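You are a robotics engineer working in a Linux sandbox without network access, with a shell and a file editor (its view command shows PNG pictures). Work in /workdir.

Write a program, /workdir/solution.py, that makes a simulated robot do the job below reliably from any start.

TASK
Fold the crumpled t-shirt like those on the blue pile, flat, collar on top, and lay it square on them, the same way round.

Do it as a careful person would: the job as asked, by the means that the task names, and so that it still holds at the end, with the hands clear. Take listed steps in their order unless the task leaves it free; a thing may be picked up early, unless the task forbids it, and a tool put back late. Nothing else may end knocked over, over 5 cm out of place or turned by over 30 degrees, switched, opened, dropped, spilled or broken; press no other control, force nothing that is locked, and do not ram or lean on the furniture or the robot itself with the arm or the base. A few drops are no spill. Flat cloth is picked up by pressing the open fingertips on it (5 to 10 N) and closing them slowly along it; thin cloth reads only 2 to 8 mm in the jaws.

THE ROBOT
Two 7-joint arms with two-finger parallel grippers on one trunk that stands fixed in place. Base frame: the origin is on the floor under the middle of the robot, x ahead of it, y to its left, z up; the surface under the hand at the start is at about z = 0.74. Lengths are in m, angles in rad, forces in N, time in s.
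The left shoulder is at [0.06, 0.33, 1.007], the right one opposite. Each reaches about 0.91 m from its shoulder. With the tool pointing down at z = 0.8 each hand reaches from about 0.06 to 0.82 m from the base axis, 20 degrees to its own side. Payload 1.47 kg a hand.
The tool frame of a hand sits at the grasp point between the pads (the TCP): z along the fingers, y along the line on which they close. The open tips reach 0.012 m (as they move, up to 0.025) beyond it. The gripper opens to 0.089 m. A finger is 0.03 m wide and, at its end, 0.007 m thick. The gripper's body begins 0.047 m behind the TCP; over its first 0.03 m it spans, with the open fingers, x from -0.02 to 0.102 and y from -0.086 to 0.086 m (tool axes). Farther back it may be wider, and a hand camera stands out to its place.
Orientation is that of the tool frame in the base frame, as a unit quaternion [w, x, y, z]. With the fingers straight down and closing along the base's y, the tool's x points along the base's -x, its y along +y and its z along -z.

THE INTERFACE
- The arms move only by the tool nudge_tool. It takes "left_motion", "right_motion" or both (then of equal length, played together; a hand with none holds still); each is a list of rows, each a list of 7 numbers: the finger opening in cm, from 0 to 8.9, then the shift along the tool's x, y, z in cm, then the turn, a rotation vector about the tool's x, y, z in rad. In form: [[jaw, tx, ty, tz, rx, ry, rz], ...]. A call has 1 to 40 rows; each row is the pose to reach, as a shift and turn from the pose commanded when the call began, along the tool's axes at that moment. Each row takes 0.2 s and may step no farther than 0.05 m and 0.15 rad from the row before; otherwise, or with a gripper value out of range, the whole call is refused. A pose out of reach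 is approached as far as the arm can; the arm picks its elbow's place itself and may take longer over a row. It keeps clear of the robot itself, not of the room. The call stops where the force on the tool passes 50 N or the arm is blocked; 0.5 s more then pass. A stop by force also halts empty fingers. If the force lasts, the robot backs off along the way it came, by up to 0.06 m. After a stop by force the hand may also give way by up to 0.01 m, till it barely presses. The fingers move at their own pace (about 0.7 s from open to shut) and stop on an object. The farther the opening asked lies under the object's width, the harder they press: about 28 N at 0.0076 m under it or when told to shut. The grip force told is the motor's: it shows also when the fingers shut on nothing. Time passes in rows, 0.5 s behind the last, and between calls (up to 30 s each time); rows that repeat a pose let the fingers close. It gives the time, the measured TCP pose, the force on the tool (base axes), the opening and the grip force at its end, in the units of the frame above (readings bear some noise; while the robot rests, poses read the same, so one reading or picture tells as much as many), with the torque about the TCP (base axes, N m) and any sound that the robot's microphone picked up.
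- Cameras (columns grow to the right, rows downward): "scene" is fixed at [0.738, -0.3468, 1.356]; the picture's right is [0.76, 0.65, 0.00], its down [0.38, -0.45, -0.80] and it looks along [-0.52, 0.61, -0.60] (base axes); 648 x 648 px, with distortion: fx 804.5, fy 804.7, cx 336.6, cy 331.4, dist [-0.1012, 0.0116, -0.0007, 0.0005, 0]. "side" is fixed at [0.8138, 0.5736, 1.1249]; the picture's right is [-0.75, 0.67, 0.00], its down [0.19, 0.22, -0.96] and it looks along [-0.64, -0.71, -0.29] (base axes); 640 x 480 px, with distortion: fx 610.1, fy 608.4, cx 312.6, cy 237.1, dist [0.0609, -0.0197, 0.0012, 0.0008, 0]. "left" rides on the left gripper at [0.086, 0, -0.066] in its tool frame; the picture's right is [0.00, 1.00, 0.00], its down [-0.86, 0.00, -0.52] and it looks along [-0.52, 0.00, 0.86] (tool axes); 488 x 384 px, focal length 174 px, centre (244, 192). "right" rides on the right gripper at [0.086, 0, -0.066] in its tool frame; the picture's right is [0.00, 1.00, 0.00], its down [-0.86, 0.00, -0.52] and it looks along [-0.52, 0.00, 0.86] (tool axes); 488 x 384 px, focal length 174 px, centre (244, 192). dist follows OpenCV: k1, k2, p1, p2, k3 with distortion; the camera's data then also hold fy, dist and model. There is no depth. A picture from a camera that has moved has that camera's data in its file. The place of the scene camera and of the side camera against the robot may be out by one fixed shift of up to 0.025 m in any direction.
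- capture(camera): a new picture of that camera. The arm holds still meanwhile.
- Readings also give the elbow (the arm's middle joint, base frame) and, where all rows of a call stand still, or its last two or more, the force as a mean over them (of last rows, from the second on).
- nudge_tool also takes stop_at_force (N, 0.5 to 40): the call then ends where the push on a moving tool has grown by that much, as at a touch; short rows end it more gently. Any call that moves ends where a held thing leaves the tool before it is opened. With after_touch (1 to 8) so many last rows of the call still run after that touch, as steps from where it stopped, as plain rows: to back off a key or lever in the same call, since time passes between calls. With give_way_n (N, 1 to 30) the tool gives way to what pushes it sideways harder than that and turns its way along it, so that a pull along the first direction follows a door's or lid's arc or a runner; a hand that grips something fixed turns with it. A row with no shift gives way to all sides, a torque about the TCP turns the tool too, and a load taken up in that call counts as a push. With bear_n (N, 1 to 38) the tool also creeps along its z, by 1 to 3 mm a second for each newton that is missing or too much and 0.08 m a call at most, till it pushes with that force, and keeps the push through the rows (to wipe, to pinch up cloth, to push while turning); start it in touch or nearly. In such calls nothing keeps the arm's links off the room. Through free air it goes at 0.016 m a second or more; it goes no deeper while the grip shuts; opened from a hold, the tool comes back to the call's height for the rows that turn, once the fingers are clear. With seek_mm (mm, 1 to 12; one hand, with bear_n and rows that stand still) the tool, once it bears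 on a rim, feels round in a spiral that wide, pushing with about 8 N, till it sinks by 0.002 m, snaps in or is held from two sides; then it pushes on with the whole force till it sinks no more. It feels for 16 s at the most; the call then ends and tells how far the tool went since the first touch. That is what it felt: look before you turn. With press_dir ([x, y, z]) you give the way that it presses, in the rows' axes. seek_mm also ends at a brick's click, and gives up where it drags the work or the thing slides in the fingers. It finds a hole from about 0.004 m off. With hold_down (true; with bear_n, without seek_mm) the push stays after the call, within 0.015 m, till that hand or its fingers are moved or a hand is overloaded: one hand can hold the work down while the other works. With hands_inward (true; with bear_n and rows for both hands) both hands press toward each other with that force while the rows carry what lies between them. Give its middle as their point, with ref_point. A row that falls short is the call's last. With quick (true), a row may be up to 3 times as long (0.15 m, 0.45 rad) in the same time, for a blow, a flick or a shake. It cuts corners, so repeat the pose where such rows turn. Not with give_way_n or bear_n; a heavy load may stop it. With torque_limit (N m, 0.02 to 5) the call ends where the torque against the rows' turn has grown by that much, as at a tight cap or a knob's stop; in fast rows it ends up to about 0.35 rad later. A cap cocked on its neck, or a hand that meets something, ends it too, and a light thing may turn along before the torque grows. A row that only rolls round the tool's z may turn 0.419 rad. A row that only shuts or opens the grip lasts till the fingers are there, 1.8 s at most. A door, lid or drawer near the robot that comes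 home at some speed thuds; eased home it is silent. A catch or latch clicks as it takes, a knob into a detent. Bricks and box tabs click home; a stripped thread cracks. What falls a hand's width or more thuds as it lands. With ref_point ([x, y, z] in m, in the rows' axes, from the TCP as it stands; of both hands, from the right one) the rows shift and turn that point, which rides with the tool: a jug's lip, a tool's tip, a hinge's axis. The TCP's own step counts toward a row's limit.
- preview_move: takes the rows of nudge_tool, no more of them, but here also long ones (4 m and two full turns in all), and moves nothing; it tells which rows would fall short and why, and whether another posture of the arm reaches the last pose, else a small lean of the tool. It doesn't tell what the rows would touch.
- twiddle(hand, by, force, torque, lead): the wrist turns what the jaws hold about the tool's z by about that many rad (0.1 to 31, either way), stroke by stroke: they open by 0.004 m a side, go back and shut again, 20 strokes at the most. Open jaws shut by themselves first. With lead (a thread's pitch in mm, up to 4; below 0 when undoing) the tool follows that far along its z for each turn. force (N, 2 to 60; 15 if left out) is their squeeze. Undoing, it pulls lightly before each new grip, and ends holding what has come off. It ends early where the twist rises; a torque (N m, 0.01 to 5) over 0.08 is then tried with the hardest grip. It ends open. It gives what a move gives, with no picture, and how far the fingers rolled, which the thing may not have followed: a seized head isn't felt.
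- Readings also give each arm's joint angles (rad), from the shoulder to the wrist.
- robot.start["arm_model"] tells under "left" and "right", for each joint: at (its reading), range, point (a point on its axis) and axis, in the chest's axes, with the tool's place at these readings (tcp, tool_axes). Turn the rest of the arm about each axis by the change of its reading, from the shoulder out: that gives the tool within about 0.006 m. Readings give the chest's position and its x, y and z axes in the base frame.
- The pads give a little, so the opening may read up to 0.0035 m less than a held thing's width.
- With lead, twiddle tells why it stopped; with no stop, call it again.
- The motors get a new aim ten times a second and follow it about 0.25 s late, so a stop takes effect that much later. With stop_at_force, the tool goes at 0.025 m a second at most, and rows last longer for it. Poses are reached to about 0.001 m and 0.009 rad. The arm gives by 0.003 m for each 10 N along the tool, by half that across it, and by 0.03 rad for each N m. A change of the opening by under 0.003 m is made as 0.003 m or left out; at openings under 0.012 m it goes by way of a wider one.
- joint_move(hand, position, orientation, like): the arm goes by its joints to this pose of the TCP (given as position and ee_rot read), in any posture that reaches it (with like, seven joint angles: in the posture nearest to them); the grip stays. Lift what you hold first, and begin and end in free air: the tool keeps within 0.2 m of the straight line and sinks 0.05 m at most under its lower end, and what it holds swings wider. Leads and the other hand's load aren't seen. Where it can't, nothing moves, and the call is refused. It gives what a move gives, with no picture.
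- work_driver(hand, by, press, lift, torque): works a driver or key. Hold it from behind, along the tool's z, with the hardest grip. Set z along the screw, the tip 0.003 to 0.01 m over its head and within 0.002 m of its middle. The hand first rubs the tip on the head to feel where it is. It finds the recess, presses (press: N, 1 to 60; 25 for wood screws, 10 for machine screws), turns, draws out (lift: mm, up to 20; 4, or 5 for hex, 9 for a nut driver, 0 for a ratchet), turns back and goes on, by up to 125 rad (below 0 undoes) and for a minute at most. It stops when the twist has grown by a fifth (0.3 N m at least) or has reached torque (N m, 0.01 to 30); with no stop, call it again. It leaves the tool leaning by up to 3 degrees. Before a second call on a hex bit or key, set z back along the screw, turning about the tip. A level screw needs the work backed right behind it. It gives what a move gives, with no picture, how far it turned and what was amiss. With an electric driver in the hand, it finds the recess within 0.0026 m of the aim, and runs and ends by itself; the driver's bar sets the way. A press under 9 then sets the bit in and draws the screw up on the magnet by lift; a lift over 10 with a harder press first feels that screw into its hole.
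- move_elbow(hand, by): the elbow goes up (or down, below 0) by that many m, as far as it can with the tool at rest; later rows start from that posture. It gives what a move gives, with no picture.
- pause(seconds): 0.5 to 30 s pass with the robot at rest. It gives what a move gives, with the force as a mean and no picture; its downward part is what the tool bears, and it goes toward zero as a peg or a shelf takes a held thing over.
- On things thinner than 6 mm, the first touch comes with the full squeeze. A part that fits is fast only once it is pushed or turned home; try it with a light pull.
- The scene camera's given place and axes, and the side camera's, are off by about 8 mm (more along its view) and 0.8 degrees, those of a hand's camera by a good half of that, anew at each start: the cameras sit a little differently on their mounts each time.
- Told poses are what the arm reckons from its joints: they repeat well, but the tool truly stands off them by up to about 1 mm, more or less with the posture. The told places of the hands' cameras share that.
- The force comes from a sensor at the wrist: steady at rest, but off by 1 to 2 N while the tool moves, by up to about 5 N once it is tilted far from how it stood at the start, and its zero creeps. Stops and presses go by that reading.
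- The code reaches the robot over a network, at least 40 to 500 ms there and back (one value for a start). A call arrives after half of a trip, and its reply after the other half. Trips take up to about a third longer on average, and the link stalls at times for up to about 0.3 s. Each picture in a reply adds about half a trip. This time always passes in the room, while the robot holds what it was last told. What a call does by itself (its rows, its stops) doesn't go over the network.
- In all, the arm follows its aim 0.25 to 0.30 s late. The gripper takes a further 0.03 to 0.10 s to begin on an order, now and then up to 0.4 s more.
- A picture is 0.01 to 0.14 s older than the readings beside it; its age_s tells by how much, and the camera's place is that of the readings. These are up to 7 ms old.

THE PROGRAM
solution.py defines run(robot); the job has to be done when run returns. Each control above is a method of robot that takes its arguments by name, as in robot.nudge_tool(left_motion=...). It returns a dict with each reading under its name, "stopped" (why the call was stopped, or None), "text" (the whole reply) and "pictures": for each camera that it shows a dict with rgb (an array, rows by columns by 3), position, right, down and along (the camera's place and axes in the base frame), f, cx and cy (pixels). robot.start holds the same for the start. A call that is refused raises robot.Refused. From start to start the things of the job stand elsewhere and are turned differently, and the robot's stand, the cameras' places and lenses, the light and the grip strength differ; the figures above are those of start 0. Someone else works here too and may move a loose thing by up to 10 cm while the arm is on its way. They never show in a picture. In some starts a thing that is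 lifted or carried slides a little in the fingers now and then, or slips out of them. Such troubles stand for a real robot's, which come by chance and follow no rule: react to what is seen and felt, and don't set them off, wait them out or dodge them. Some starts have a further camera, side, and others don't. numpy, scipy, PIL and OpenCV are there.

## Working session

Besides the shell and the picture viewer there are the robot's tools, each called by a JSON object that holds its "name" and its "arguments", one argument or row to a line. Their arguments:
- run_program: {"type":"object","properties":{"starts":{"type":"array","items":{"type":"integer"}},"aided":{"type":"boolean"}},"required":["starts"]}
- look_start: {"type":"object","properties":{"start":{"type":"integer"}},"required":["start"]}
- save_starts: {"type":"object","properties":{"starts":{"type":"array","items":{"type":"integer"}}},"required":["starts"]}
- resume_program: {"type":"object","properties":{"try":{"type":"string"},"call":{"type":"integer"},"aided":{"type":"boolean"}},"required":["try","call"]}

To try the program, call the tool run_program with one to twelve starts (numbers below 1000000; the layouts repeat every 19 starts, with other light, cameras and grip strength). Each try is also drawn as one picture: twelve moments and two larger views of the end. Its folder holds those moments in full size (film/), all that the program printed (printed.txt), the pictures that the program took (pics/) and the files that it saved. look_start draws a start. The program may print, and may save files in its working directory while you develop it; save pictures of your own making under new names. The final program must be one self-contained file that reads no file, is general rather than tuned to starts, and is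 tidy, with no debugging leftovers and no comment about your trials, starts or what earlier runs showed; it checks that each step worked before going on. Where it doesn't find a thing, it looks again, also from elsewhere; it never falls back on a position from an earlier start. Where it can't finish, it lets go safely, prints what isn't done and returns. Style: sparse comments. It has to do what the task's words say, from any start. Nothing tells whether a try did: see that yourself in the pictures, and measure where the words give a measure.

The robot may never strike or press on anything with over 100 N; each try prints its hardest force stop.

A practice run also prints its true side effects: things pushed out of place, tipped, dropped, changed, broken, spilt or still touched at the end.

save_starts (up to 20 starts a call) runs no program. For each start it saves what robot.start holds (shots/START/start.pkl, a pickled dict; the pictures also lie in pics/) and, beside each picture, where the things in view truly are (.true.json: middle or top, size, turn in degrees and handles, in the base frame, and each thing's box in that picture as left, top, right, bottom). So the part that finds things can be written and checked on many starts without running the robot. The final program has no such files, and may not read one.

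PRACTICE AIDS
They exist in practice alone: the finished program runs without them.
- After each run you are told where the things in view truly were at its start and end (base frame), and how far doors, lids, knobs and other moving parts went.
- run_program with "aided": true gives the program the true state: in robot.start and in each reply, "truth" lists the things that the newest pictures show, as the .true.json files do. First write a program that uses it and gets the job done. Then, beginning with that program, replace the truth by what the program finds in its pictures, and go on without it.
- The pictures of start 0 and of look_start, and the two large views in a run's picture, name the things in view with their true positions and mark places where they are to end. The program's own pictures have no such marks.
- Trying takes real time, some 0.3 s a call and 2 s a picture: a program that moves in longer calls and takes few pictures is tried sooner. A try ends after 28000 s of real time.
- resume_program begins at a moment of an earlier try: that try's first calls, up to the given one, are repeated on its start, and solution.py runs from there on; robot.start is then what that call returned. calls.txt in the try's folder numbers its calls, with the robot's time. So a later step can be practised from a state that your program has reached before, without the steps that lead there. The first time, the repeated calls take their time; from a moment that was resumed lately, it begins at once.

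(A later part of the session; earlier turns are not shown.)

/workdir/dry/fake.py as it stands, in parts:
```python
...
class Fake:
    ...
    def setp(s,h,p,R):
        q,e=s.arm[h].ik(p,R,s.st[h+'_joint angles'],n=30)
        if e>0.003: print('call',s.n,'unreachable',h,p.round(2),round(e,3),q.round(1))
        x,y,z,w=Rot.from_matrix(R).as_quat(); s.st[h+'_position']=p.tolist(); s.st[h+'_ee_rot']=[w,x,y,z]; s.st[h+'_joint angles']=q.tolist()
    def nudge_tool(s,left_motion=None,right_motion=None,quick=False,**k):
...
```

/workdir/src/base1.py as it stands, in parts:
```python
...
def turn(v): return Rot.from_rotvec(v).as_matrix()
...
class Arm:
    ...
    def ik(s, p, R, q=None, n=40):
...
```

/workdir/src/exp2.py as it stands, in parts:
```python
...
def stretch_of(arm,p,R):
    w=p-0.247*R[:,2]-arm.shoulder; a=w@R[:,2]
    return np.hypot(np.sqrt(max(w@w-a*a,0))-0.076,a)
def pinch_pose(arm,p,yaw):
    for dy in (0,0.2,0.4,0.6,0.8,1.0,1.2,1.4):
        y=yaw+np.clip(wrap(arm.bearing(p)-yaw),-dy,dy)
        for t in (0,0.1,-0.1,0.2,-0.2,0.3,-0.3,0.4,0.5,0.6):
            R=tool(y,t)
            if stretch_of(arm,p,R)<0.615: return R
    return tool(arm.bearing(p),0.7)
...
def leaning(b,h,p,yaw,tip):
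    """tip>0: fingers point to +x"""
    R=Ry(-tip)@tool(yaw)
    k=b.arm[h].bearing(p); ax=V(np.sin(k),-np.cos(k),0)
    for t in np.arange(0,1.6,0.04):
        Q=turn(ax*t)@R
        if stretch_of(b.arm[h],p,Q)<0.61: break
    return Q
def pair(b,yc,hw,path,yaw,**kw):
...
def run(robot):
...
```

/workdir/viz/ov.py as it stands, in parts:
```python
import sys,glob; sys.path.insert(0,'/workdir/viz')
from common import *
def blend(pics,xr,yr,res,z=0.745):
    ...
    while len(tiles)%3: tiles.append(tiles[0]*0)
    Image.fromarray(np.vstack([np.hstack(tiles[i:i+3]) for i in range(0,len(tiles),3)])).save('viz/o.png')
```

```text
0 242 106.2
call 26 unreachable left [0.31 0.17 0.78] 0.004 [-0.5 -0.5  1.2  3.1 -0.9 -0.2  0. ]
call 26 unreachable right [ 0.34 -0.33  0.81] 0.105 [-0.  -0.6 -0.   3.1  0.   0.2 -1.6]
call 26 unreachable right [ 0.31 -0.33  0.78] 0.274 [-0.  -1.9  0.   3.1  0.   1.2 -1.6]
call 27 unreachable left [0.31 0.17 0.78] 0.005 [-0.5 -0.5  1.2  3.1 -0.9 -0.2  0. ]
call 27 unreachable right [ 0.31 -0.33  0.78] 0.274 [ 0.  -1.9  0.   3.1  0.   1.2 -1.6]
call 28 unreachable left [0.29 0.17 0.82] 0.032 [ 0.6 -0.6 -0.   3.1 -1.   0.3  0. ]
call 28 unreachable left [0.29 0.17 0.87] 0.03 [ 0.8 -0.8 -0.   3.1 -0.7  0.6 -0.3]
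call 28 unreachable right [ 0.29 -0.33  0.82] 0.213 [-0.  -1.9  0.   3.1  0.   1.3 -1.6]
call 28 unreachable right [ 0.29 -0.33  0.87] 0.175 [-0.  -1.9  0.   3.1  0.   1.3 -1.6]
call 28 unreachable right [ 0.29 -0.33  0.92] 0.127 [-0.  -1.8  0.   3.1  0.   1.2 -1.6]
call 47 unreachable right [ 0.34 -0.42  0.8 ] 0.045 [ 0.4 -0.4 -0.6  3.1  0.8 -0.2  0.5]
call 47 unreachable right [ 0.32 -0.42  0.78] 0.116 [ 0.7 -0.7 -1.1  3.1  0.8 -0.5  0.2]
call 48 unreachable right [ 0.32 -0.42  0.78] 0.116 [ 0.7 -0.7 -1.1  3.1  0.8 -0.5  0.2]
call 49 unreachable right [ 0.3  -0.42  0.82] 0.254 [-0.4 -1.9  0.6  3.1  0.8  1.3  0.9]
call 49 unreachable right [ 0.3  -0.42  0.87] 0.195 [-0.7 -1.9  0.5  3.1  0.9  1.3  0.7]
call 49 unreachable right [ 0.3  -0.42  0.92] 0.092 [-0.8 -1.5  0.3  3.1  0.8  1.1  0.6]
1 261 107.6
call 26 unreachable left [0.31 0.21 0.78] 0.064 [-0.6 -0.6  1.   3.1 -0.9 -0.3 -0.1]
call 26 unreachable right [ 0.34 -0.37  0.81] 0.081 [-0.1 -0.6 -0.   3.1  0.3  0.1 -2. ]
call 26 unreachable right [ 0.31 -0.37  0.78] 0.286 [ 0.1 -1.9  0.3  3.1  0.3  1.3 -1.7]
call 27 unreachable left [0.31 0.21 0.78] 0.064 [-0.6 -0.6  1.   3.1 -0.9 -0.3 -0.1]
< truncated lines 173-596 >
...hable right [ 0.63 -0.01  1.22] 0.071 [ 3.  -1.2 -0.8  1.1 -1.9  2.   1.4]
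call 45 unreachable right [ 0.63 -0.03  1.25] 0.059 [ 3.  -1.2 -0.7  1.1 -2.   2.   1.4]
call 45 unreachable right [ 0.63 -0.05  1.27] 0.047 [ 3.  -1.2 -0.7  1.1 -2.   2.   1.4]
call 45 unreachable right [ 0.64 -0.07  1.3 ] 0.037 [ 3.  -1.2 -0.6  1.1 -2.1  2.   1.5]
call 45 unreachable right [ 0.64 -0.09  1.33] 0.03 [ 3.  -1.2 -0.6  1.1 -2.1  2.   1.5]
call 45 unreachable right [ 0.64 -0.11  1.36] 0.025 [ 3.  -1.1 -0.5  1.1 -2.2  2.   1.5]
call 45 unreachable right [ 0.64 -0.13  1.38] 0.022 [ 3.  -1.1 -0.5  1.1 -2.3  2.   1.5]
call 45 unreachable right [ 0.64 -0.16  1.4 ] 0.016 [ 3.  -1.1 -0.4  1.1 -2.3  2.   1.5]
call 45 unreachable right [ 0.63 -0.19  1.41] 0.012 [ 3.  -1.1 -0.4  1.1 -2.4  2.1  1.6]
call 45 unreachable right [ 0.63 -0.22  1.41] 0.009 [ 3.  -1.1 -0.3  1.1 -2.5  2.1  1.6]
call 45 unreachable right [ 0.63 -0.24  1.42] 0.007 [ 3.  -1.1 -0.3  1.1 -2.6  2.1  1.6]
call 45 unreachable right [ 0.63 -0.27  1.42] 0.005 [ 3.  -1.1 -0.2  1.1 -2.6  2.2  1.7]
call 45 unreachable right [ 0.62 -0.29  1.42] 0.004 [ 3.  -1.1 -0.2  1.2 -2.7  2.2  1.7]
call 45 unreachable right [ 0.62 -0.32  1.42] 0.003 [ 3.  -1.1 -0.1  1.1 -2.8  2.2  1.8]
call 47 unreachable right [ 0.44 -0.42  1.2 ] 0.049 [ 2.8 -1.6  0.1  1.9 -2.6  3.   1.8]
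call 47 unreachable right [ 0.41 -0.42  1.17] 0.006 [ 2.6 -1.6 -0.   1.8 -1.6  3.   2.6]
call 47 unreachable right [ 0.36 -0.42  1.02] 0.029 [ 2.3 -1.9 -0.2  2.1 -1.1  2.9  3. ]
call 47 unreachable right [ 0.39 -0.42  0.99] 0.076 [ 2.5 -1.9 -0.2  2.2 -1.3  3.   2.8]
call 47 unreachable right [ 0.43 -0.42  0.96] 0.084 [ 2.2 -1.9 -0.4  2.2 -1.5  2.8  2.5]
call 47 unreachable right [ 0.46 -0.42  0.93] 0.028 [ 1.9 -1.9 -0.8  2.2 -1.6  2.4  2.4]
call 47 unreachable right [ 0.5  -0.42  0.9 ] 0.018 [ 1.9 -1.9 -0.9  2.1 -1.6  2.3  2.3]
call 47 unreachable right [ 0.53 -0.42  0.87] 0.015 [ 1.9 -1.9 -1.   2.  -1.7  2.2  2.2]
call 47 unreachable right [ 0.56 -0.42  0.84] 0.016 [ 2.  -1.9 -1.1  1.9 -1.8  2.2  2.2]
call 47 unreachable right [ 0.6  -0.42  0.81] 0.02 [ 2.  -1.9 -1.1  1.8 -1.9  2.1  2.1]
call 47 unreachable right [ 0.63 -0.42  0.78] 0.028 [ 2.1 -1.9 -1.1  1.7 -2.   2.   2.1]
call 48 unreachable right [ 0.63 -0.42  0.78] 0.028 [ 2.1 -1.9 -1.1  1.7 -2.   2.   2.1]
call 49 unreachable right [ 0.63 -0.42  0.83] 0.051 [ 2.2 -1.9 -0.9  1.7 -2.1  2.2  2. ]
call 49 unreachable right [ 0.63 -0.42  0.88] 0.083 [ 2.4 -1.9 -0.6  1.7 -2.2  2.4  2. ]
call 49 unreachable right [ 0.63 -0.42  0.92] 0.077 [ 2.7 -1.9 -0.3  1.6 -2.5  2.6  1.8]
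call 50 unreachable right [ 0.6  -0.42  0.97] 0.066 [ 2.7 -1.9 -0.3  1.8 -2.6  2.7  1.6]
call 50 unreachable right [ 0.57 -0.42  1.01] 0.038 [ 2.7 -1.9 -0.2  1.9 -2.6  2.9  1.3]
call 50 unreachable right [ 0.47 -0.41  1.14] 0.008 [ 2.7 -1.7 -0.   1.9 -2.1  3.   1.1]
call 52 unreachable right [ 0.47 -0.42  1.04] 0.03 [ 2.6 -1.9 -0.1  2.  -1.9  3.   0.7]
call 52 unreachable right [ 0.5  -0.42  0.94] 0.068 [ 2.2 -1.9 -0.6  2.1 -1.8  2.6  0.7]
call 52 unreachable right [ 0.5  -0.42  0.85] 0.005 [ 1.8 -1.9 -1.1  2.1 -1.7  2.1  0.7]
call 52 unreachable right [ 0.5  -0.42  0.85] 0.005 [ 1.8 -1.9 -1.1  2.1 -1.7  2.1  0.7]
call 53 unreachable right [ 0.5  -0.42  0.82] 0.003 [ 1.7 -1.9 -1.2  2.2 -1.7  2.1  0.7]
call 55 unreachable right [ 0.5  -0.4   0.84] 0.004 [ 1.8 -1.9 -1.2  2.2 -1.7  2.1  0.7]
call 55 unreachable right [ 0.5  -0.39  0.87] 0.009 [ 1.9 -1.9 -1.   2.1 -1.7  2.2  0.8]
call 55 unreachable right [ 0.5  -0.38  0.9 ] 0.018 [ 2.  -1.9 -0.9  2.1 -1.7  2.3  0.8]
call 55 unreachable right [ 0.5  -0.37  0.94] 0.038 [ 2.2 -1.9 -0.7  2.  -1.7  2.5  0.9]
call 55 unreachable right [ 0.5  -0.36  0.97] 0.058 [ 2.5 -1.9 -0.5  2.  -1.8  2.7  0.9]
call 55 unreachable right [ 0.5  -0.35  1.  ] 0.046 [ 2.7 -1.9 -0.2  1.9 -2.   2.9  0.8]
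call 55 unreachable right [ 0.5  -0.64  0.99] 0.018 [ 2.4 -1.9 -0.1  1.7 -2.7  2.8 -0.3]
call 55 unreachable right [ 0.5  -0.66  0.97] 0.049 [ 2.4 -1.9 -0.1  1.7 -2.8  2.8 -0.4]
call 55 unreachable right [ 0.5  -0.69  0.95] 0.077 [ 2.3 -1.9 -0.1  1.7 -2.9  2.7 -0.5]
call 55 unreachable right [ 0.5  -0.71  0.92] 0.102 [ 2.3 -1.9 -0.1  1.6 -2.9  2.7 -0.6]
call 55 unreachable right [ 0.5  -0.74  0.9 ] 0.123 [ 2.3 -1.9 -0.1  1.6 -2.9  2.6 -0.6]
call 55 unreachable right [ 0.5  -0.76  0.88] 0.137 [ 2.2 -1.9 -0.2  1.5 -2.9  2.5 -0.6]
call 55 unreachable right [ 0.5  -0.78  0.85] 0.145 [ 2.2 -1.9 -0.2  1.5 -2.9  2.4 -0.7]
call 55 unreachable right [ 0.5  -0.81  0.83] 0.144 [ 2.2 -1.9 -0.2  1.4 -2.9  2.4 -0.7]
call 56 unreachable right [ 0.5  -0.81  0.83] 0.144 [ 2.2 -1.9 -0.2  1.4 -2.9  2.4 -0.7]
call 57 unreachable right [ 0.5  -0.81  0.88] 0.054 [ 2.2 -1.9 -0.1  1.3 -3.   2.4 -0.7]
call 58 unreachable right [ 0.4  -0.62  1.15] 0.008 [ 2.4 -1.7  0.2  1.8 -2.8  3.  -0.4]
8 394 106.0
call 26 unreachable left [0.31 0.17 0.78] 0.004 [-0.5 -0.5  1.2  3.1 -0.9 -0.2  0. ]
call 26 unreachable right [ 0.34 -0.33  0.81] 0.105 [-0.  -0.6 -0.   3.1  0.   0.2 -1.6]
call 26 unreachable right [ 0.31 -0.33  0.78] 0.274 [-0.  -1.9  0.   3.1  0.   1.2 -1.6]
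call 27 unreachable left [0.31 0.17 0.78] 0.005 [-0.5 -0.5  1.2  3.1 -0.9 -0.2  0. ]
call 27 unreachable right [ 0.31 -0.33  0.78] 0.274 [ 0.  -1.9  0.   3.1  0.   1.2 -1.6]
call 28 unreachable left [0.29 0.17 0.82] 0.032 [ 0.6 -0.6 -0.   3.1 -1.   0.3  0. ]
call 28 unreachable left [0.29 0.17 0.87] 0.03 [ 0.8 -0.8 -0.   3.1 -0.7  0.6 -0.3]
call 28 unreachable right [ 0.29 -0.33  0.82] 0.213 [-0.  -1.9  0.   3.1  0.   1.3 -1.6]
call 28 unreachable right [ 0.29 -0.33  0.87] 0.175 [-0.  -1.9  0.   3.1  0.   1.3 -1.6]
call 28 unreachable right [ 0.29 -0.33  0.92] 0.127 [-0.  -1.8  0.   3.1  0.   1.2 -1.6]
call 47 unreachable right [ 0.34 -0.42  0.8 ] 0.045 [ 0.4 -0.4 -0.6  3.1  0.8 -0.2  0.5]
call 47 unreachable right [ 0.32 -0.42  0.78] 0.116 [ 0.7 -0.7 -1.1  3.1  0.8 -0.5  0.2]
call 48 unreachable right [ 0.32 -0.42  0.78] 0.116 [ 0.7 -0.7 -1.1  3.1  0.8 -0.5  0.2]
call 49 unreachable right [ 0.3  -0.42  0.82] 0.254 [-0.4 -1.9  0.6  3.1  0.8  1.3  0.9]
call 49 unreachable right [ 0.3  -0.42  0.87] 0.195 [-0.7 -1.9  0.5  3.1  0.9  1.3  0.7]
call 49 unreachable right [ 0.3  -0.42  0.92] 0.092 [-0.8 -1.5  0.3  3.1  0.8  1.1  0.6]
9 413 108.2
call 26 unreachable left [0.31 0.21 0.78] 0.064 [-0.6 -0.6  1.   3.1 -0.9 -0.3 -0.1]
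call 26 unreachable right [ 0.34 -0.37  0.81] 0.081 [-0.1 -0.6 -0.   3.1  0.3  0.1 -2. ]
call 26 unreachable right [ 0.31 -0.37  0.78] 0.286 [ 0.1 -1.9  0.3  3.1  0.3  1.3 -1.7]
call 27 unreachable left [0.31 0.21 0.78] 0.064 [-0.6 -0.6  1.   3.1 -0.9 -0.3 -0.1]
call 27 unreachable right [ 0.31 -0.37  0.78] 0.335 [ 0.7 -1.9  1.3  3.1  1.   1.5 -1.4]
call 28 unreachable left [0.29 0.21 0.82] 0.151 [ 0.7 -1.  -0.3  3.1 -0.9  0.5 -0.3]
call 28 unreachable left [0.29 0.21 0.87] 0.11 [ 0.7 -1.2 -0.2  3.1 -0.7  0.8 -0.5]
call 28 unreachable left [0.29 0.21 0.92] 0.043 [ 0.7 -1.2 -0.1  3.1 -0.5  0.9 -0.6]
call 28 unreachable right [ 0.29 -0.37  0.82] 0.225 [ 3.  -1.9  0.6  3.1  0.   3.   0.9]
call 28 unreachable right [ 0.29 -0.37  0.87] 0.184 [ 3.  -1.9  0.2  3.   0.1  3.   1.4]
call 28 unreachable right [ 0.29 -0.37  0.92] 0.129 [ 3.  -1.9  0.1  2.9  0.1  3.   1.5]
call 29 unreachable right [ 0.32 -0.35  0.99] 0.062 [ 3.  -1.9  0.1  2.6 -0.4  3.   1.2]
call 29 unreachable right [ 0.34 -0.32  1.06] 0.008 [ 2.9 -1.9 -0.   2.4 -1.   3.   0.9]
call 32 unreachable right [ 0.67 -0.37  0.84] 0.118 [ 2.6 -1.9 -0.6  1.6 -2.4  2.3 -1.2]
call 32 unreachable right [ 0.67 -0.37  0.84] 0.109 [ 2.6 -1.9 -0.6  1.6 -2.4  2.3 -1.2]
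call 33 unreachable right [ 0.67 -0.37  0.82] 0.089 [ 2.5 -1.9 -0.8  1.5 -2.2  2.2 -1.2]
call 33 unreachable right [ 0.67 -0.37  0.79] 0.067 [ 2.4 -1.9 -0.9  1.5 -2.1  2.1 -1.1]
call 33 unreachable right [ 0.67 -0.37  0.77] 0.051 [ 2.3 -1.9 -1.   1.5 -2.1  2.  -1.1]
call 34 unreachable right [ 0.67 -0.37  0.77] 0.051 [ 2.3 -1.9 -1.   1.5 -2.1  2.  -1.1]
call 34 unreachable right [ 0.67 -0.37  0.77] 0.051 [ 2.3 -1.9 -1.   1.5 -2.1  2.  -1.1]
call 34 unreachable right [ 0.67 -0.37  0.77] 0.051 [ 2.3 -1.9 -1.   1.5 -2.1  2.  -1.1]
call 34 unreachable right [ 0.67 -0.37  0.77] 0.051 [ 2.3 -1.9 -1.   1.5 -2.1  2.  -1.1]
call 34 unreachable right [ 0.67 -0.37  0.77] 0.051 [ 2.3 -1.9 -1.   1.5 -2.1  2.  -1.1]
call 34 unreachable right [ 0.67 -0.37  0.77] 0.051 [ 2.3 -1.9 -1.   1.5 -2.1  2.  -1.1]
call 35 unreachable right [ 0.67 -0.37  0.81] 0.079 [ 2.4 -1.9 -0.8  1.5 -2.2  2.2 -1.1]
call 35 unreachable right [ 0.67 -0.37  0.86] 0.106 [ 2.6 -1.9 -0.5  1.5 -2.4  2.4 -1.2]
call 35 unreachable right [ 0.67 -0.37  0.9 ] 0.088 [ 2.8 -1.9 -0.3  1.5 -2.7  2.5 -1.4]
call 35 unreachable right [ 0.67 -0.38  0.94] 0.021 [ 3.  -1.9 -0.1  1.4 -3.   2.6 -1.5]
call 35 unreachable right [ 0.67 -0.38  0.98] 0.004 [ 3.  -1.8 -0.1  1.3 -3.   2.6 -1.6]
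call 35 unreachable right [ 0.67 -0.38  1.03] 0.005 [ 3.  -1.7 -0.1  1.2 -3.   2.6 -1.6]
call 37 unreachable right [ 0.48 -0.47  1.15] 0.015 [ 2.8 -1.7  0.   1.9 -2.9  3.  -1.7]
call 37 unreachable right [ 0.45 -0.47  1.13] 0.059 [ 2.7 -1.7  0.1  2.  -2.6  3.  -1.5]
call 37 unreachable right [ 0.29 -0.47  1.04] 0.011 [ 2.2 -1.9 -0.1  2.1 -0.7  3.   0. ]
call 37 unreachable right [ 0.33 -0.47  1.03] 0.027 [ 2.3 -1.9 -0.1  2.1 -0.9  3.  -0.1]
call 37 unreachable right [ 0.37 -0.47  1.01] 0.05 [ 2.3 -1.9 -0.1  2.1 -1.2  3.  -0.4]
call 37 unreachable right [ 0.4  -0.47  0.98] 0.086 [ 2.3 -1.9 -0.3  2.2 -1.5  2.9 -0.7]
call 37 unreachable right [ 0.43 -0.47  0.95] 0.051 [ 1.9 -1.9 -0.6  2.2 -1.6  2.6 -0.9]
call 37 unreachable right [ 0.47 -0.47  0.92] 0.023 [ 1.8 -1.9 -0.8  2.1 -1.6  2.4 -0.9]
call 37 unreachable right [ 0.5  -0.47  0.89] 0.017 [ 1.8 -1.9 -0.9  2.1 -1.7  2.3 -1. ]
call 37 unreachable right [ 0.53 -0.47  0.86] 0.03 [ 2.  -1.9 -0.9  1.9 -1.8  2.4 -1.1]
call 37 unreachable right [ 0.56 -0.47  0.83] 0.061 [ 2.2 -1.9 -0.8  1.7 -2.   2.5 -1.2]
call 37 unreachable right [ 0.6  -0.47  0.8 ] 0.106 [ 2.5 -1.9 -0.6  1.4 -2.4  2.6 -1.4]
call 37 unreachable right [ 0.64 -0.47  0.78] 0.114 [ 2.7 -1.9 -0.3  1.2 -2.9  2.5 -1.6]
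call 38 unreachable right [ 0.64 -0.47  0.78] 0.114 [ 2.7 -1.9 -0.3  1.2 -2.9  2.5 -1.6]
call 39 unreachable right [ 0.65 -0.47  0.82] 0.005 [ 2.8 -1.9 -0.2  1.  -3.   2.5 -1.7]
call 40 unreachable right [ 0.54 -0.35  1.06] 0.017 [ 3.  -1.8  0.   1.6 -2.6  3.  -0.6]
call 40 unreachable right [ 0.49 -0.29  1.14] 0.007 [ 3.  -1.7 -0.   1.6 -2.   3.   0.4]
call 42 unreachable right [ 0.41 -0.11  1.21] 0.003 [ 3.  -1.3 -0.5  1.6 -1.5  2.6  1.5]
call 42 unreachable right [ 0.43 -0.05  1.14] 0.011 [ 3.  -1.4 -0.7  1.6 -1.5  2.4  1.5]
call 42 unreachable right [0.45 0.   1.07] 0.034 [ 3.  -1.4 -0.8  1.6 -1.5  2.3  1.5]
call 42 unreachable right [0.47 0.06 1.  ] 0.081 [ 3.  -1.5 -1.   1.5 -1.6  2.1  1.5]
call 42 unreachable right [0.49 0.12 0.94] 0.15 [ 3.  -1.5 -1.1  1.4 -1.6  2.   1.4]
call 42 unreachable right [0.49 0.13 0.84] 0.139 [ 3.  -1.7 -1.2  1.5 -1.8  1.9  1.4]
call 42 unreachable right [0.49 0.13 0.84] 0.139 [ 3.  -1.7 -1.2  1.5 -1.8  1.9  1.4]
call 43 unreachable right [0.49 0.13 0.82] 0.134 [ 3.  -1.8 -1.2  1.5 -1.8  1.9  1.4]
call 43 unreachable right [0.49 0.13 0.8 ] 0.129 [ 3.  -1.8 -1.2  1.5 -1.9  1.9  1.4]
call 43 unreachable right [0.49 0.12 0.78] 0.124 [ 3.  -1.8 -1.2  1.5 -1.9  1.9  1.4]
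call 44 unreachable right [0.49 0.12 0.78] 0.124 [ 3.  -1.8 -1.2  1.5 -1.9  1.9  1.4]
call 44 unreachable right [0.49 0.12 0.78] 0.124 [ 3.  -1.8 -1.2  1.5 -1.9  1.9  1.4]
call 44 unreachable right [0.49 0.12 0.78] 0.124 [ 3.  -1.8 -1.2  1.5 -1.9  1.9  1.4]
call 44 unreachable right [0.49 0.12 0.78] 0.124 [ 3.  -1.8 -1.2  1.5 -1.9  1.9  1.4]
call 44 unreachable right [0.49 0.12 0.78] 0.124 [ 3.  -1.8 -1.2  1.5 -1.9  1.9  1.4]
call 44 unreachable right [0.49 0.12 0.78] 0.124 [ 3.  -1.8 -1.2  1.5 -1.9  1.9  1.4]
call 45 unreachable right [0.49 0.1  0.81] 0.097 [ 3.  -1.8 -1.2  1.6 -1.9  2.   1.4]
call 45 unreachable right [0.49 0.08 0.85] 0.077 [ 3.  -1.8 -1.1  1.6 -1.9  2.   1.4]
call 45 unreachable right [0.49 0.05 0.89] 0.063 [ 3.  -1.8 -1.   1.6 -1.8  2.1  1.4]
call 45 unreachable right [0.49 0.03 0.92] 0.052 [ 3.  -1.8 -0.9  1.7 -1.8  2.2  1.4]
call 45 unreachable right [0.49 0.   0.96] 0.043 [ 3.  -1.7 -0.8  1.6 -1.8  2.3  1.4]
call 45 unreachable right [ 0.49 -0.02  1.  ] 0.033 [ 3.  -1.7 -0.8  1.6 -1.7  2.4  1.4]
call 45 unreachable right [ 0.49 -0.04  1.04] 0.026 [ 3.  -1.6 -0.7  1.6 -1.7  2.4  1.4]
call 45 unreachable right [ 0.49 -0.07  1.07] 0.021 [ 3.  -1.6 -0.7  1.5 -1.6  2.5  1.4]
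call 45 unreachable right [ 0.49 -0.09  1.11] 0.018 [ 3.  -1.5 -0.6  1.5 -1.6  2.5  1.3]
call 45 unreachable right [ 0.49 -0.12  1.15] 0.017 [ 3.  -1.4 -0.5  1.4 -1.6  2.6  1.3]
call 45 unreachable right [ 0.49 -0.14  1.19] 0.017 [ 3.  -1.3 -0.5  1.2 -1.7  2.6  1.2]
call 45 unreachable right [ 0.49 -0.16  1.22] 0.02 [ 3.  -1.2 -0.5  1.1 -1.7  2.7  1.1]
call 45 unreachable right [ 0.49 -0.19  1.26] 0.018 [ 3.  -1.1 -0.4  1.  -1.9  2.7  1. ]
call 45 unreachable right [ 0.49 -0.21  1.3 ] 0.012 [ 3.  -1.1 -0.3  1.1 -2.   2.7  0.8]
call 48 unreachable right [ 0.33 -0.67  1.15] 0.03 [ 2.2 -1.7  0.1  1.8 -2.6  3.   1.1]
call 48 unreachable right [ 0.3  -0.67  1.12] 0.027 [ 2.  -1.7 -0.   1.7 -2.   3.   1.5]
call 48 unreachable right [ 0.3  -0.67  1.1 ] 0.003 [ 1.9 -1.7 -0.1  1.7 -1.8  3.   1.7]
call 48 unreachable right [ 0.44 -0.67  1.  ] 0.018 [ 2.2 -1.9 -0.2  1.7 -2.5  2.9  1.3]
call 48 unreachable right [ 0.48 -0.67  0.98] 0.048 [ 2.3 -1.9 -0.2  1.7 -2.7  2.8  1.2]
call 48 unreachable right [ 0.51 -0.67  0.95] 0.074 [ 2.3 -1.9 -0.2  1.7 -2.8  2.7  1.2]
call 48 unreachable right [ 0.54 -0.67  0.92] 0.101 [ 2.4 -1.9 -0.2  1.6 -2.8  2.6  1.1]
call 48 unreachable right [ 0.57 -0.67  0.89] 0.119 [ 2.4 -1.9 -0.2  1.5 -2.9  2.5  1.1]
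call 48 unreachable right [ 0.6  -0.67  0.86] 0.12 [ 2.4 -1.9 -0.2  1.4 -2.9  2.4  1.1]
call 48 unreachable right [ 0.64 -0.67  0.82] 0.101 [ 2.5 -1.9 -0.2  1.2 -2.9  2.3  1.1]
call 49 unreachable right [ 0.64 -0.67  0.82] 0.101 [ 2.5 -1.9 -0.2  1.2 -2.9  2.3  1.1]
call 50 unreachable right [ 0.64 -0.67  0.87] 0.014 [ 2.5 -1.9 -0.1  1.1 -3.   2.3  1.1]
10 432 91.8
call 26 unreachable left [0.31 0.17 0.78] 0.004 [-0.5 -0.5  1.2  3.1 -0.9 -0.2  0. ]
call 26 unreachable right [ 0.34 -0.33  0.81] 0.105 [-0.  -0.6 -0.   3.1  0.   0.2 -1.6]
call 26 unreachable right [ 0.31 -0.33  0.78] 0.274 [-0.  -1.9  0.   3.1  0.   1.2 -1.6]
call 27 unreachable left [0.31 0.17 0.78] 0.005 [-0.5 -0.5  1.2  3.1 -0.9 -0.2  0. ]
call 27 unreachable right [ 0.31 -0.33  0.78] 0.274 [ 0.  -1.9  0.   3.1  0.   1.2 -1.6]
call 28 unreachable left [0.29 0.17 0.82] 0.032 [ 0.6 -0.6 -0.   3.1 -1.   0.3  0. ]
call 28 unreachable left [0.29 0.17 0.87] 0.03 [ 0.8 -0.8 -0.   3.1 -0.7  0.6 -0.3]
call 28 unreachable right [ 0.29 -0.33  0.82] 0.213 [-0.  -1.9  0.   3.1  0.   1.3 -1.6]
call 28 unreachable right [ 0.29 -0.33  0.87] 0.175 [-0.  -1.9  0.   3.1  0.   1.3 -1.6]
call 28 unreachable right [ 0.29 -0.33  0.92] 0.127 [-0.  -1.8  0.   3.1  0.   1.2 -1.6]
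11 451 94.0
```

```bash
cd /workdir; python3 - <<'E'
s=open('src/exp2.py').read()
s=s.replace("""    for t in np.arange(0,1.6,0.04):
        Q=turn(ax*t)@R
        if stretch_of(b.arm[h],p,Q)<0.61: break
    return Q""","""    near=stretch_of(b.arm[h],p,R)<0.4
    for t in np.arange(0,1.6,0.04):
        Q=turn(ax*(-t if near else t))@R
        if 0.205<stretch_of(b.arm[h],p,Q)<0.61: break
    return Q""")
s=s.replace("if stretch_of(arm,p,R)<0.615: return R","if 0.19<stretch_of(arm,p,R)<0.615: return R")
open('src/exp2.py','w').write(s)
s=open('dry/fake.py').read()
s=s.replace("""        if e>0.003: print('call',s.n,'unreachable',h,p.round(2),round(e,3),q.round(1))
""","""        if e>0.004:
            s.bad=getattr(s,'bad',{})
            if e>s.bad.get((s.n,h),(0,))[0]: s.bad[(s.n,h)]=(round(e,3),p.round(2).tolist(),q.round(1).tolist())
            q2,e2=s.arm[h].ik(p,R)
            if e2<e: q=q2
""")
open('dry/fake.py','w').write(s)
E
cat src/base1.py src/exp2.py > solution.py
cat > dry/d2.py <<'E'
import sys; sys.path.insert(0,'/workdir'); sys.path.insert(0,'/workdir/dry')
import solution, fake, numpy as np
class F(fake.Fake):
    def capture(s,camera):
        s.n+=1; s.k=getattr(s,'k',0)+1
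        T={1:([[.567,.073,.916],[.567,0,1.155],[.54,.07,1.675],[.5,.07,1.0]],[0,0,0]),
           3:([[.78,-.40,.74],[.55,-.06,.74],[.77,.38,.74],[.33,-.12,.74]],[.47,.23,.74]),
           6:([[.31,-.39,.74],[.76,-.40,.74],[.88,.10,.74],[.4,.1,.74]],[.52,.26,.74])}
        if s.k in T: s.T=T[s.k]
        r=dict(s.st); r['truth']=[dict(name='blue t-shirt',own_corners=s.T[0],neck=s.T[1],lies_open=0,top_z=0)]
        p=dict(s.start['pictures']['right']); p['rgb']=p['rgb']*0; r['pictures']={camera:p}
        s.st=dict(s.st); s.st.pop('truth',None)
        return r
for v in range(12):
    f=F(14,solution.Arm); f.sid=14+19*(12+v); solution.run(f); print(v,f.sid,f.st['time'],list(getattr(f,'bad',{}).items())[:3])
E
cd dry; python3 d2.py | cut -c1-400; rm -f cap_*
```

```text
0 242 106.2 []
1 261 107.6 []
2 280 88.8 []
3 299 90.2 []
4 318 103.6 []
5 337 106.6 []
6 356 100.8 []
7 375 104.0 []
8 394 106.0 []
9 413 108.2 []
10 432 91.8 []
11 451 94.0 []
```

{"name": "run_program", "arguments": {
  "starts": [242,261,280,299,318,337,356,375,394,413,432,451],
  "aided": true
}}

```text
start 242: the program ran to its end; ended at 167 s after 62 calls; force stops 0; side effects: none; picture: runs/008_start242/film.png
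truly, at the start (base frame, m): blue t-shirt middle [0.516, -0.257, 0.787], its own corners (two of the hem, then the upper outer ends) [[0.589, -0.3, 0.741], [0.572, -0.252, 0.741], [0.491, -0.134, 0.741], [0.591, -0.189, 0.741]], the middle of its top edge [0.536, -0.25, 0.838], 12% lying open; folded blue t-shirt middle [0.504, -0.674, 0.769], turned -89.0 degrees; folded blue t-shirt middle [0.521, -0.669, 0.749], turned -91.0 degrees
truly, at the end (base frame, m): blue t-shirt middle [0.543, -0.673, 0.798], its own corners (two of the hem, then the upper outer ends) [[0.647, -0.663, 0.798], [0.6, -0.712, 0.781], [0.708, -0.731, 0.77], [0.702, -0.574, 0.746]], the middle of its top edge [0.714, -0.737, 0.812], 25% lying open; folded blue t-shirt middle [0.504, -0.674, 0.769], turned -89.0 degrees; folded blue t-shirt middle [0.521, -0.669, 0.749], turned -91.0 degrees

start 261: the program ran to its end; ended at 173 s after 62 calls; force stops 0; side effects: none; picture: runs/008_start261/film.png
truly, at the start (base frame, m): blue t-shirt middle [0.516, -0.257, 0.787], its own corners (two of the hem, then the upper outer ends) [[0.589, -0.3, 0.741], [0.572, -0.252, 0.741], [0.491, -0.134, 0.741], [0.591, -0.189, 0.741]], the middle of its top edge [0.536, -0.25, 0.838], 12% lying open; folded blue t-shirt middle [0.504, -0.674, 0.769], turned -89.0 degrees; folded blue t-shirt middle [0.521, -0.669, 0.749], turned -91.0 degrees
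truly, at the end (base frame, m): blue t-shirt middle [0.543, -0.669, 0.802], its own corners (two of the hem, then the upper outer ends) [[0.65, -0.651, 0.781], [0.646, -0.712, 0.791], [0.71, -0.714, 0.766], [0.684, -0.603, 0.778]], the middle of its top edge [0.699, -0.692, 0.803], 22% lying open; folded blue t-shirt middle [0.504, -0.674, 0.769], turned -89.0 degrees; folded blue t-shirt middle [0.521, -0.669, 0.749], turned -91.0 degrees

start 280: the program ran to its end; ended at 138 s after 52 calls; force stops 0; side effects: none; picture: runs/008_start280/film.png
truly, at the start (base frame, m): blue t-shirt middle [0.516, -0.257, 0.787], its own corners (two of the hem, then the upper outer ends) [[0.589, -0.3, 0.741], [0.572, -0.252, 0.741], [0.491, -0.134, 0.741], [0.591, -0.189, 0.741]], the middle of its top edge [0.536, -0.25, 0.838], 12% lying open; folded blue t-shirt middle [0.504, -0.674, 0.769], turned -89.0 degrees; folded blue t-shirt middle [0.521, -0.669, 0.749], turned -91.0 degrees
truly, at the end (base frame, m): blue t-shirt middle [0.6, -0.668, 0.801], its own corners (two of the hem, then the upper outer ends) [[0.684, -0.547, 0.798], [0.581, -0.62, 0.788], [0.703, -0.709, 0.767], [0.715, -0.578, 0.765]], the middle of its top edge [0.702, -0.724, 0.741], 24% lying open; folded blue t-shirt middle [0.504, -0.674, 0.769], turned -89.0 degrees; folded blue t-shirt middle [0.521, -0.669, 0.749], turned -91.0 degrees

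start 299: the program ran to its end; ended at 131 s after 52 calls; force stops 0; side effects: none; picture: runs/008_start299/film.png
truly, at the start (base frame, m): blue t-shirt middle [0.516, -0.257, 0.787], its own corners (two of the hem, then the upper outer ends) [[0.589, -0.3, 0.741], [0.572, -0.252, 0.741], [0.491, -0.134, 0.741], [0.591, -0.189, 0.741]], the middle of its top edge [0.536, -0.25, 0.838], 12% lying open
truly, at the end (base frame, m): blue t-shirt middle [0.43, -0.674, 0.804], its own corners (two of the hem, then the upper outer ends) [[0.625, -0.676, 0.783], [0.451, -0.652, 0.814], [0.692, -0.67, 0.785], [0.453, -0.67, 0.78]], the middle of its top edge [0.376, -0.631, 0.821], 15% lying open; folded blue t-shirt middle [0.504, -0.674, 0.769], turned -89.0 degrees; folded blue t-shirt middle [0.521, -0.669, 0.749], turned -91.0 degrees

start 318: the program ran to its end; ended at 134 s after 59 calls; force stops 0; side effects: none; picture: runs/008_start318/film.png
truly, at the start (base frame, m): blue t-shirt middle [0.516, -0.257, 0.787], its own corners (two of the hem, then the upper outer ends) [[0.589, -0.3, 0.741], [0.572, -0.252, 0.741], [0.491, -0.134, 0.741], [0.591, -0.189, 0.741]], the middle of its top edge [0.536, -0.25, 0.838], 12% lying open
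truly, at the end (base frame, m): blue t-shirt middle [0.5, -0.56, 0.778], its own corners (two of the hem, then the upper outer ends) [[0.593, -0.31, 0.742], [0.548, -0.453, 0.742], [0.421, -0.724, 0.793], [0.384, -0.386, 0.741]], the middle of its top edge [0.618, -0.639, 0.781], 32% lying open; folded blue t-shirt middle [0.504, -0.674, 0.769], turned -89.0 degrees; folded blue t-shirt middle [0.521, -0.669, 0.749], turned -91.0 degrees

start 337: the program ran to its end; ended at 144 s after 59 calls; force stops 0; side effects: none; picture: runs/008_start337/film.png
truly, at the start (base frame, m): blue t-shirt middle [0.516, -0.257, 0.787], its own corners (two of the hem, then the upper outer ends) [[0.589, -0.3, 0.741], [0.572, -0.252, 0.741], [0.491, -0.134, 0.741], [0.591, -0.189, 0.741]], the middle of its top edge [0.536, -0.25, 0.838], 12% lying open; folded blue t-shirt middle [0.504, -0.674, 0.769], turned -89.0 degrees; folded blue t-shirt middle [0.521, -0.669, 0.749], turned -91.0 degrees
truly, at the end (base frame, m): blue t-shirt middle [0.424, -0.604, 0.771], its own corners (two of the hem, then the upper outer ends) [[0.669, -0.422, 0.748], [0.57, -0.612, 0.782], [0.324, -0.569, 0.791], [0.348, -0.363, 0.76]], the middle of its top edge [0.24, -0.631, 0.646], 42% lying open; folded blue t-shirt middle [0.504, -0.674, 0.769], turned -89.0 degrees; folded blue t-shirt middle [0.521, -0.669, 0.749], turned -91.0 degrees

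start 356: the program ran to its end; ended at 165 s after 59 calls; force stops 0; side effects: none; picture: runs/008_start356/film.png
truly, at the start (base frame, m): blue t-shirt middle [0.516, -0.257, 0.787], its own corners (two of the hem, then the upper outer ends) [[0.589, -0.301, 0.741], [0.572, -0.252, 0.741], [0.491, -0.135, 0.741], [0.591, -0.19, 0.741]], the middle of its top edge [0.536, -0.25, 0.838], 12% lying open; folded blue t-shirt middle [0.504, -0.674, 0.769], turned -89.0 degrees; folded blue t-shirt middle [0.521, -0.669, 0.749], turned -91.0 degrees
truly, at the end (base frame, m): blue t-shirt middle [0.5, -0.62, 0.789], its own corners (two of the hem, then the upper outer ends) [[0.589, -0.493, 0.762], [0.502, -0.822, 0.776], [0.584, -0.655, 0.78], [0.64, -0.51, 0.742]], the middle of its top edge [0.66, -0.658, 0.782], 30% lying open; folded blue t-shirt middle [0.504, -0.674, 0.769], turned -89.0 degrees

start 375: the program ran to its end; ended at 149 s after 59 calls; force stops 0; side effects: none; picture: runs/008_start375/film.png
truly, at the start (base frame, m): blue t-shirt middle [0.516, -0.257, 0.787], its own corners (two of the hem, then the upper outer ends) [[0.589, -0.3, 0.741], [0.572, -0.252, 0.741], [0.491, -0.134, 0.741], [0.591, -0.189, 0.741]], the middle of its top edge [0.536, -0.25, 0.838], 12% lying open; folded blue t-shirt middle [0.504, -0.674, 0.769], turned -89.0 degrees; folded blue t-shirt middle [0.521, -0.669, 0.749], turned -91.0 degrees
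truly, at the end (base frame, m): blue t-shirt middle [0.528, -0.504, 0.773], its own corners (two of the hem, then the upper outer ends) [[0.581, -0.531, 0.781], [0.537, -0.694, 0.781], [0.628, -0.399, 0.741], [0.656, -0.441, 0.749]], the middle of its top edge [0.673, -0.411, 0.745], 26% lying open; folded blue t-shirt middle [0.504, -0.674, 0.769], turned -89.0 degrees; folded blue t-shirt middle [0.521, -0.669, 0.749], turned -91.0 degrees

start 394: the program ran to its end; ended at 163 s after 59 calls; force stops 0; side effects: none; picture: runs/008_start394/film.png
truly, at the start (base frame, m): blue t-shirt middle [0.516, -0.257, 0.787], its own corners (two of the hem, then the upper outer ends) [[0.589, -0.3, 0.741], [0.572, -0.252, 0.741], [0.491, -0.134, 0.741], [0.591, -0.189, 0.741]], the middle of its top edge [0.536, -0.25, 0.838], 12% lying open; folded blue t-shirt middle [0.504, -0.674, 0.769], turned -89.0 degrees; folded blue t-shirt middle [0.521, -0.669, 0.749], turned -91.0 degrees
truly, at the end (base frame, m): blue t-shirt middle [0.51, -0.51, 0.774], its own corners (two of the hem, then the upper outer ends) [[0.56, -0.19, 0.742], [0.622, -0.375, 0.741], [0.538, -0.694, 0.8], [0.408, -0.324, 0.769]], the middle of its top edge [0.593, -0.604, 0.781], 35% lying open; folded blue t-shirt middle [0.504, -0.674, 0.769], turned -89.0 degrees; folded blue t-shirt middle [0.521, -0.669, 0.749], turned -91.0 degrees

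start 413: the program ran to its end; ended at 157 s after 62 calls; force stops 0; side effects: none; picture: runs/008_start413/film.png
truly, at the start (base frame, m): blue t-shirt middle [0.516, -0.257, 0.787], its own corners (two of the hem, then the upper outer ends) [[0.589, -0.301, 0.741], [0.572, -0.252, 0.741], [0.491, -0.135, 0.741], [0.591, -0.19, 0.741]], the middle of its top edge [0.536, -0.25, 0.838], 12% lying open; folded blue t-shirt middle [0.504, -0.674, 0.769], turned -89.0 degrees; folded blue t-shirt middle [0.521, -0.669, 0.749], turned -91.0 degrees
truly, at the end (base frame, m): blue t-shirt middle [0.583, 0.075, 0.759], its own corners (two of the hem, then the upper outer ends) [[0.425, 0.003, 0.75], [0.684, -0.022, 0.741], [0.563, 0.152, 0.758], [0.673, 0.165, 0.748]], the middle of its top edge [0.521, 0.122, 0.802], 25% lying open; folded blue t-shirt middle [0.504, -0.674, 0.769], turned -89.0 degrees; folded blue t-shirt middle [0.521, -0.669, 0.749], turned -91.0 degrees

start 432: the program ran to its end; ended at 120 s after 52 calls; force stops 0; side effects: none; picture: runs/008_start432/film.png
truly, at the start (base frame, m): blue t-shirt middle [0.516, -0.257, 0.787], its own corners (two of the hem, then the upper outer ends) [[0.589, -0.3, 0.741], [0.572, -0.252, 0.741], [0.491, -0.134, 0.741], [0.591, -0.189, 0.741]], the middle of its top edge [0.536, -0.25, 0.838], 12% lying open; folded blue t-shirt middle [0.504, -0.674, 0.769], turned -89.0 degrees; folded blue t-shirt middle [0.521, -0.669, 0.749], turned -91.0 degrees
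truly, at the end (base frame, m): blue t-shirt middle [0.533, -0.643, 0.804], its own corners (two of the hem, then the upper outer ends) [[0.561, -0.533, 0.789], [0.562, -0.544, 0.785], [0.531, -0.786, 0.796], [0.378, -0.587, 0.799]], the middle of its top edge [0.495, -0.664, 0.822], 21% lying open; folded blue t-shirt middle [0.504, -0.674, 0.769], turned -89.0 degrees; folded blue t-shirt middle [0.521, -0.669, 0.749], turned -91.0 degrees

start 451: the program ran to its end; ended at 138 s after 52 calls; force stops 0; side effects: none; picture: runs/008_start451/film.png
truly, at the start (base frame, m): blue t-shirt middle [0.516, -0.257, 0.787], its own corners (two of the hem, then the upper outer ends) [[0.589, -0.3, 0.741], [0.572, -0.252, 0.741], [0.491, -0.134, 0.741], [0.591, -0.189, 0.741]], the middle of its top edge [0.536, -0.25, 0.838], 12% lying open
truly, at the end (base frame, m): blue t-shirt middle [0.472, -0.666, 0.809], its own corners (two of the hem, then the upper outer ends) [[0.54, -0.597, 0.781], [0.472, -0.647, 0.781], [0.463, -0.731, 0.79], [0.361, -0.533, 0.78]], the middle of its top edge [0.495, -0.658, 0.804], 18% lying open; folded blue t-shirt middle [0.504, -0.674, 0.769], turned -89.0 degrees; folded blue t-shirt middle [0.521, -0.669, 0.749], turned -91.0 degrees
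```

```bash
cd /workdir; cat > viz/st.py <<'E'
import sys,glob; sys.path.insert(0,'/workdir/viz')
from ov import *
# usage: st.py run tag x0 x1 y0 y1 res cols [z]
run,tag=sys.argv[1:3]; x0,x1,y0,y1,res=map(float,sys.argv[3:8]); cols=int(sys.argv[8]); z=float(sys.argv[9]) if len(sys.argv)>9 else 0.745
tiles=[]
for d in sorted(glob.glob(f'runs/{run}_start*'),key=lambda s:int(s.split('start')[-1])):
    fs=sorted(glob.glob(d+f'/cap_*_{tag}.pkl'))[-2:]
    if not fs: continue
    L=[pickle.load(open(f,'rb')) for f in fs]
    im=blend([l[0] for l in L],(x0,x1),(y0,y1),res,z)
    im=np.clip(im*(190/np.percentile(im,90)),0,255).astype('u1')
    t=L[-1][1]
    if t:
      for k,c in enumerate(t['own_corners']+[t['neck']]):
        cv2.putText(im,'0123N'[k],(int((y1-c[1])/res)-4,int((x1-c[0])/res)+4),0,0.4,(255,0,0),1)
    s=int(d.split('start')[-1])
    cv2.putText(im,f'{s} v{(s//19)%12} L{s%19}',(3,14),0,0.5,(255,255,255),1)
    tiles.append(im)
while len(tiles)%cols: tiles.append(tiles[0]*0)
Image.fromarray(np.vstack([np.hstack(tiles[i:i+cols]) for i in range(0,len(tiles),cols)])).save(sys.argv[10] if len(sys.argv)>10 else 'viz/o.png')
E
python3 viz/st.py 008 flat 0.22 1.0 -0.55 0.45 0.0025 4 0.745 viz/a.png; python3 viz/st.py 008 strip 0.25 0.85 -0.6 0.3 0.0022 4 0.748 viz/b.png; grep -h STOP runs/008*/log.txt | cut -c1-200 | sort | uniq | head -20
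```

```text
#24 t=66.5 real=817 nudge22 {} STOP stopped in row 5 (right hand): the held thing left the tool; the commanded pose is now the measured one
#47 t=121.4 real=1768 nudge24 {} STOP stopped in row 16 (left hand): the held thing left the tool; the commanded pose is now the measured one
```

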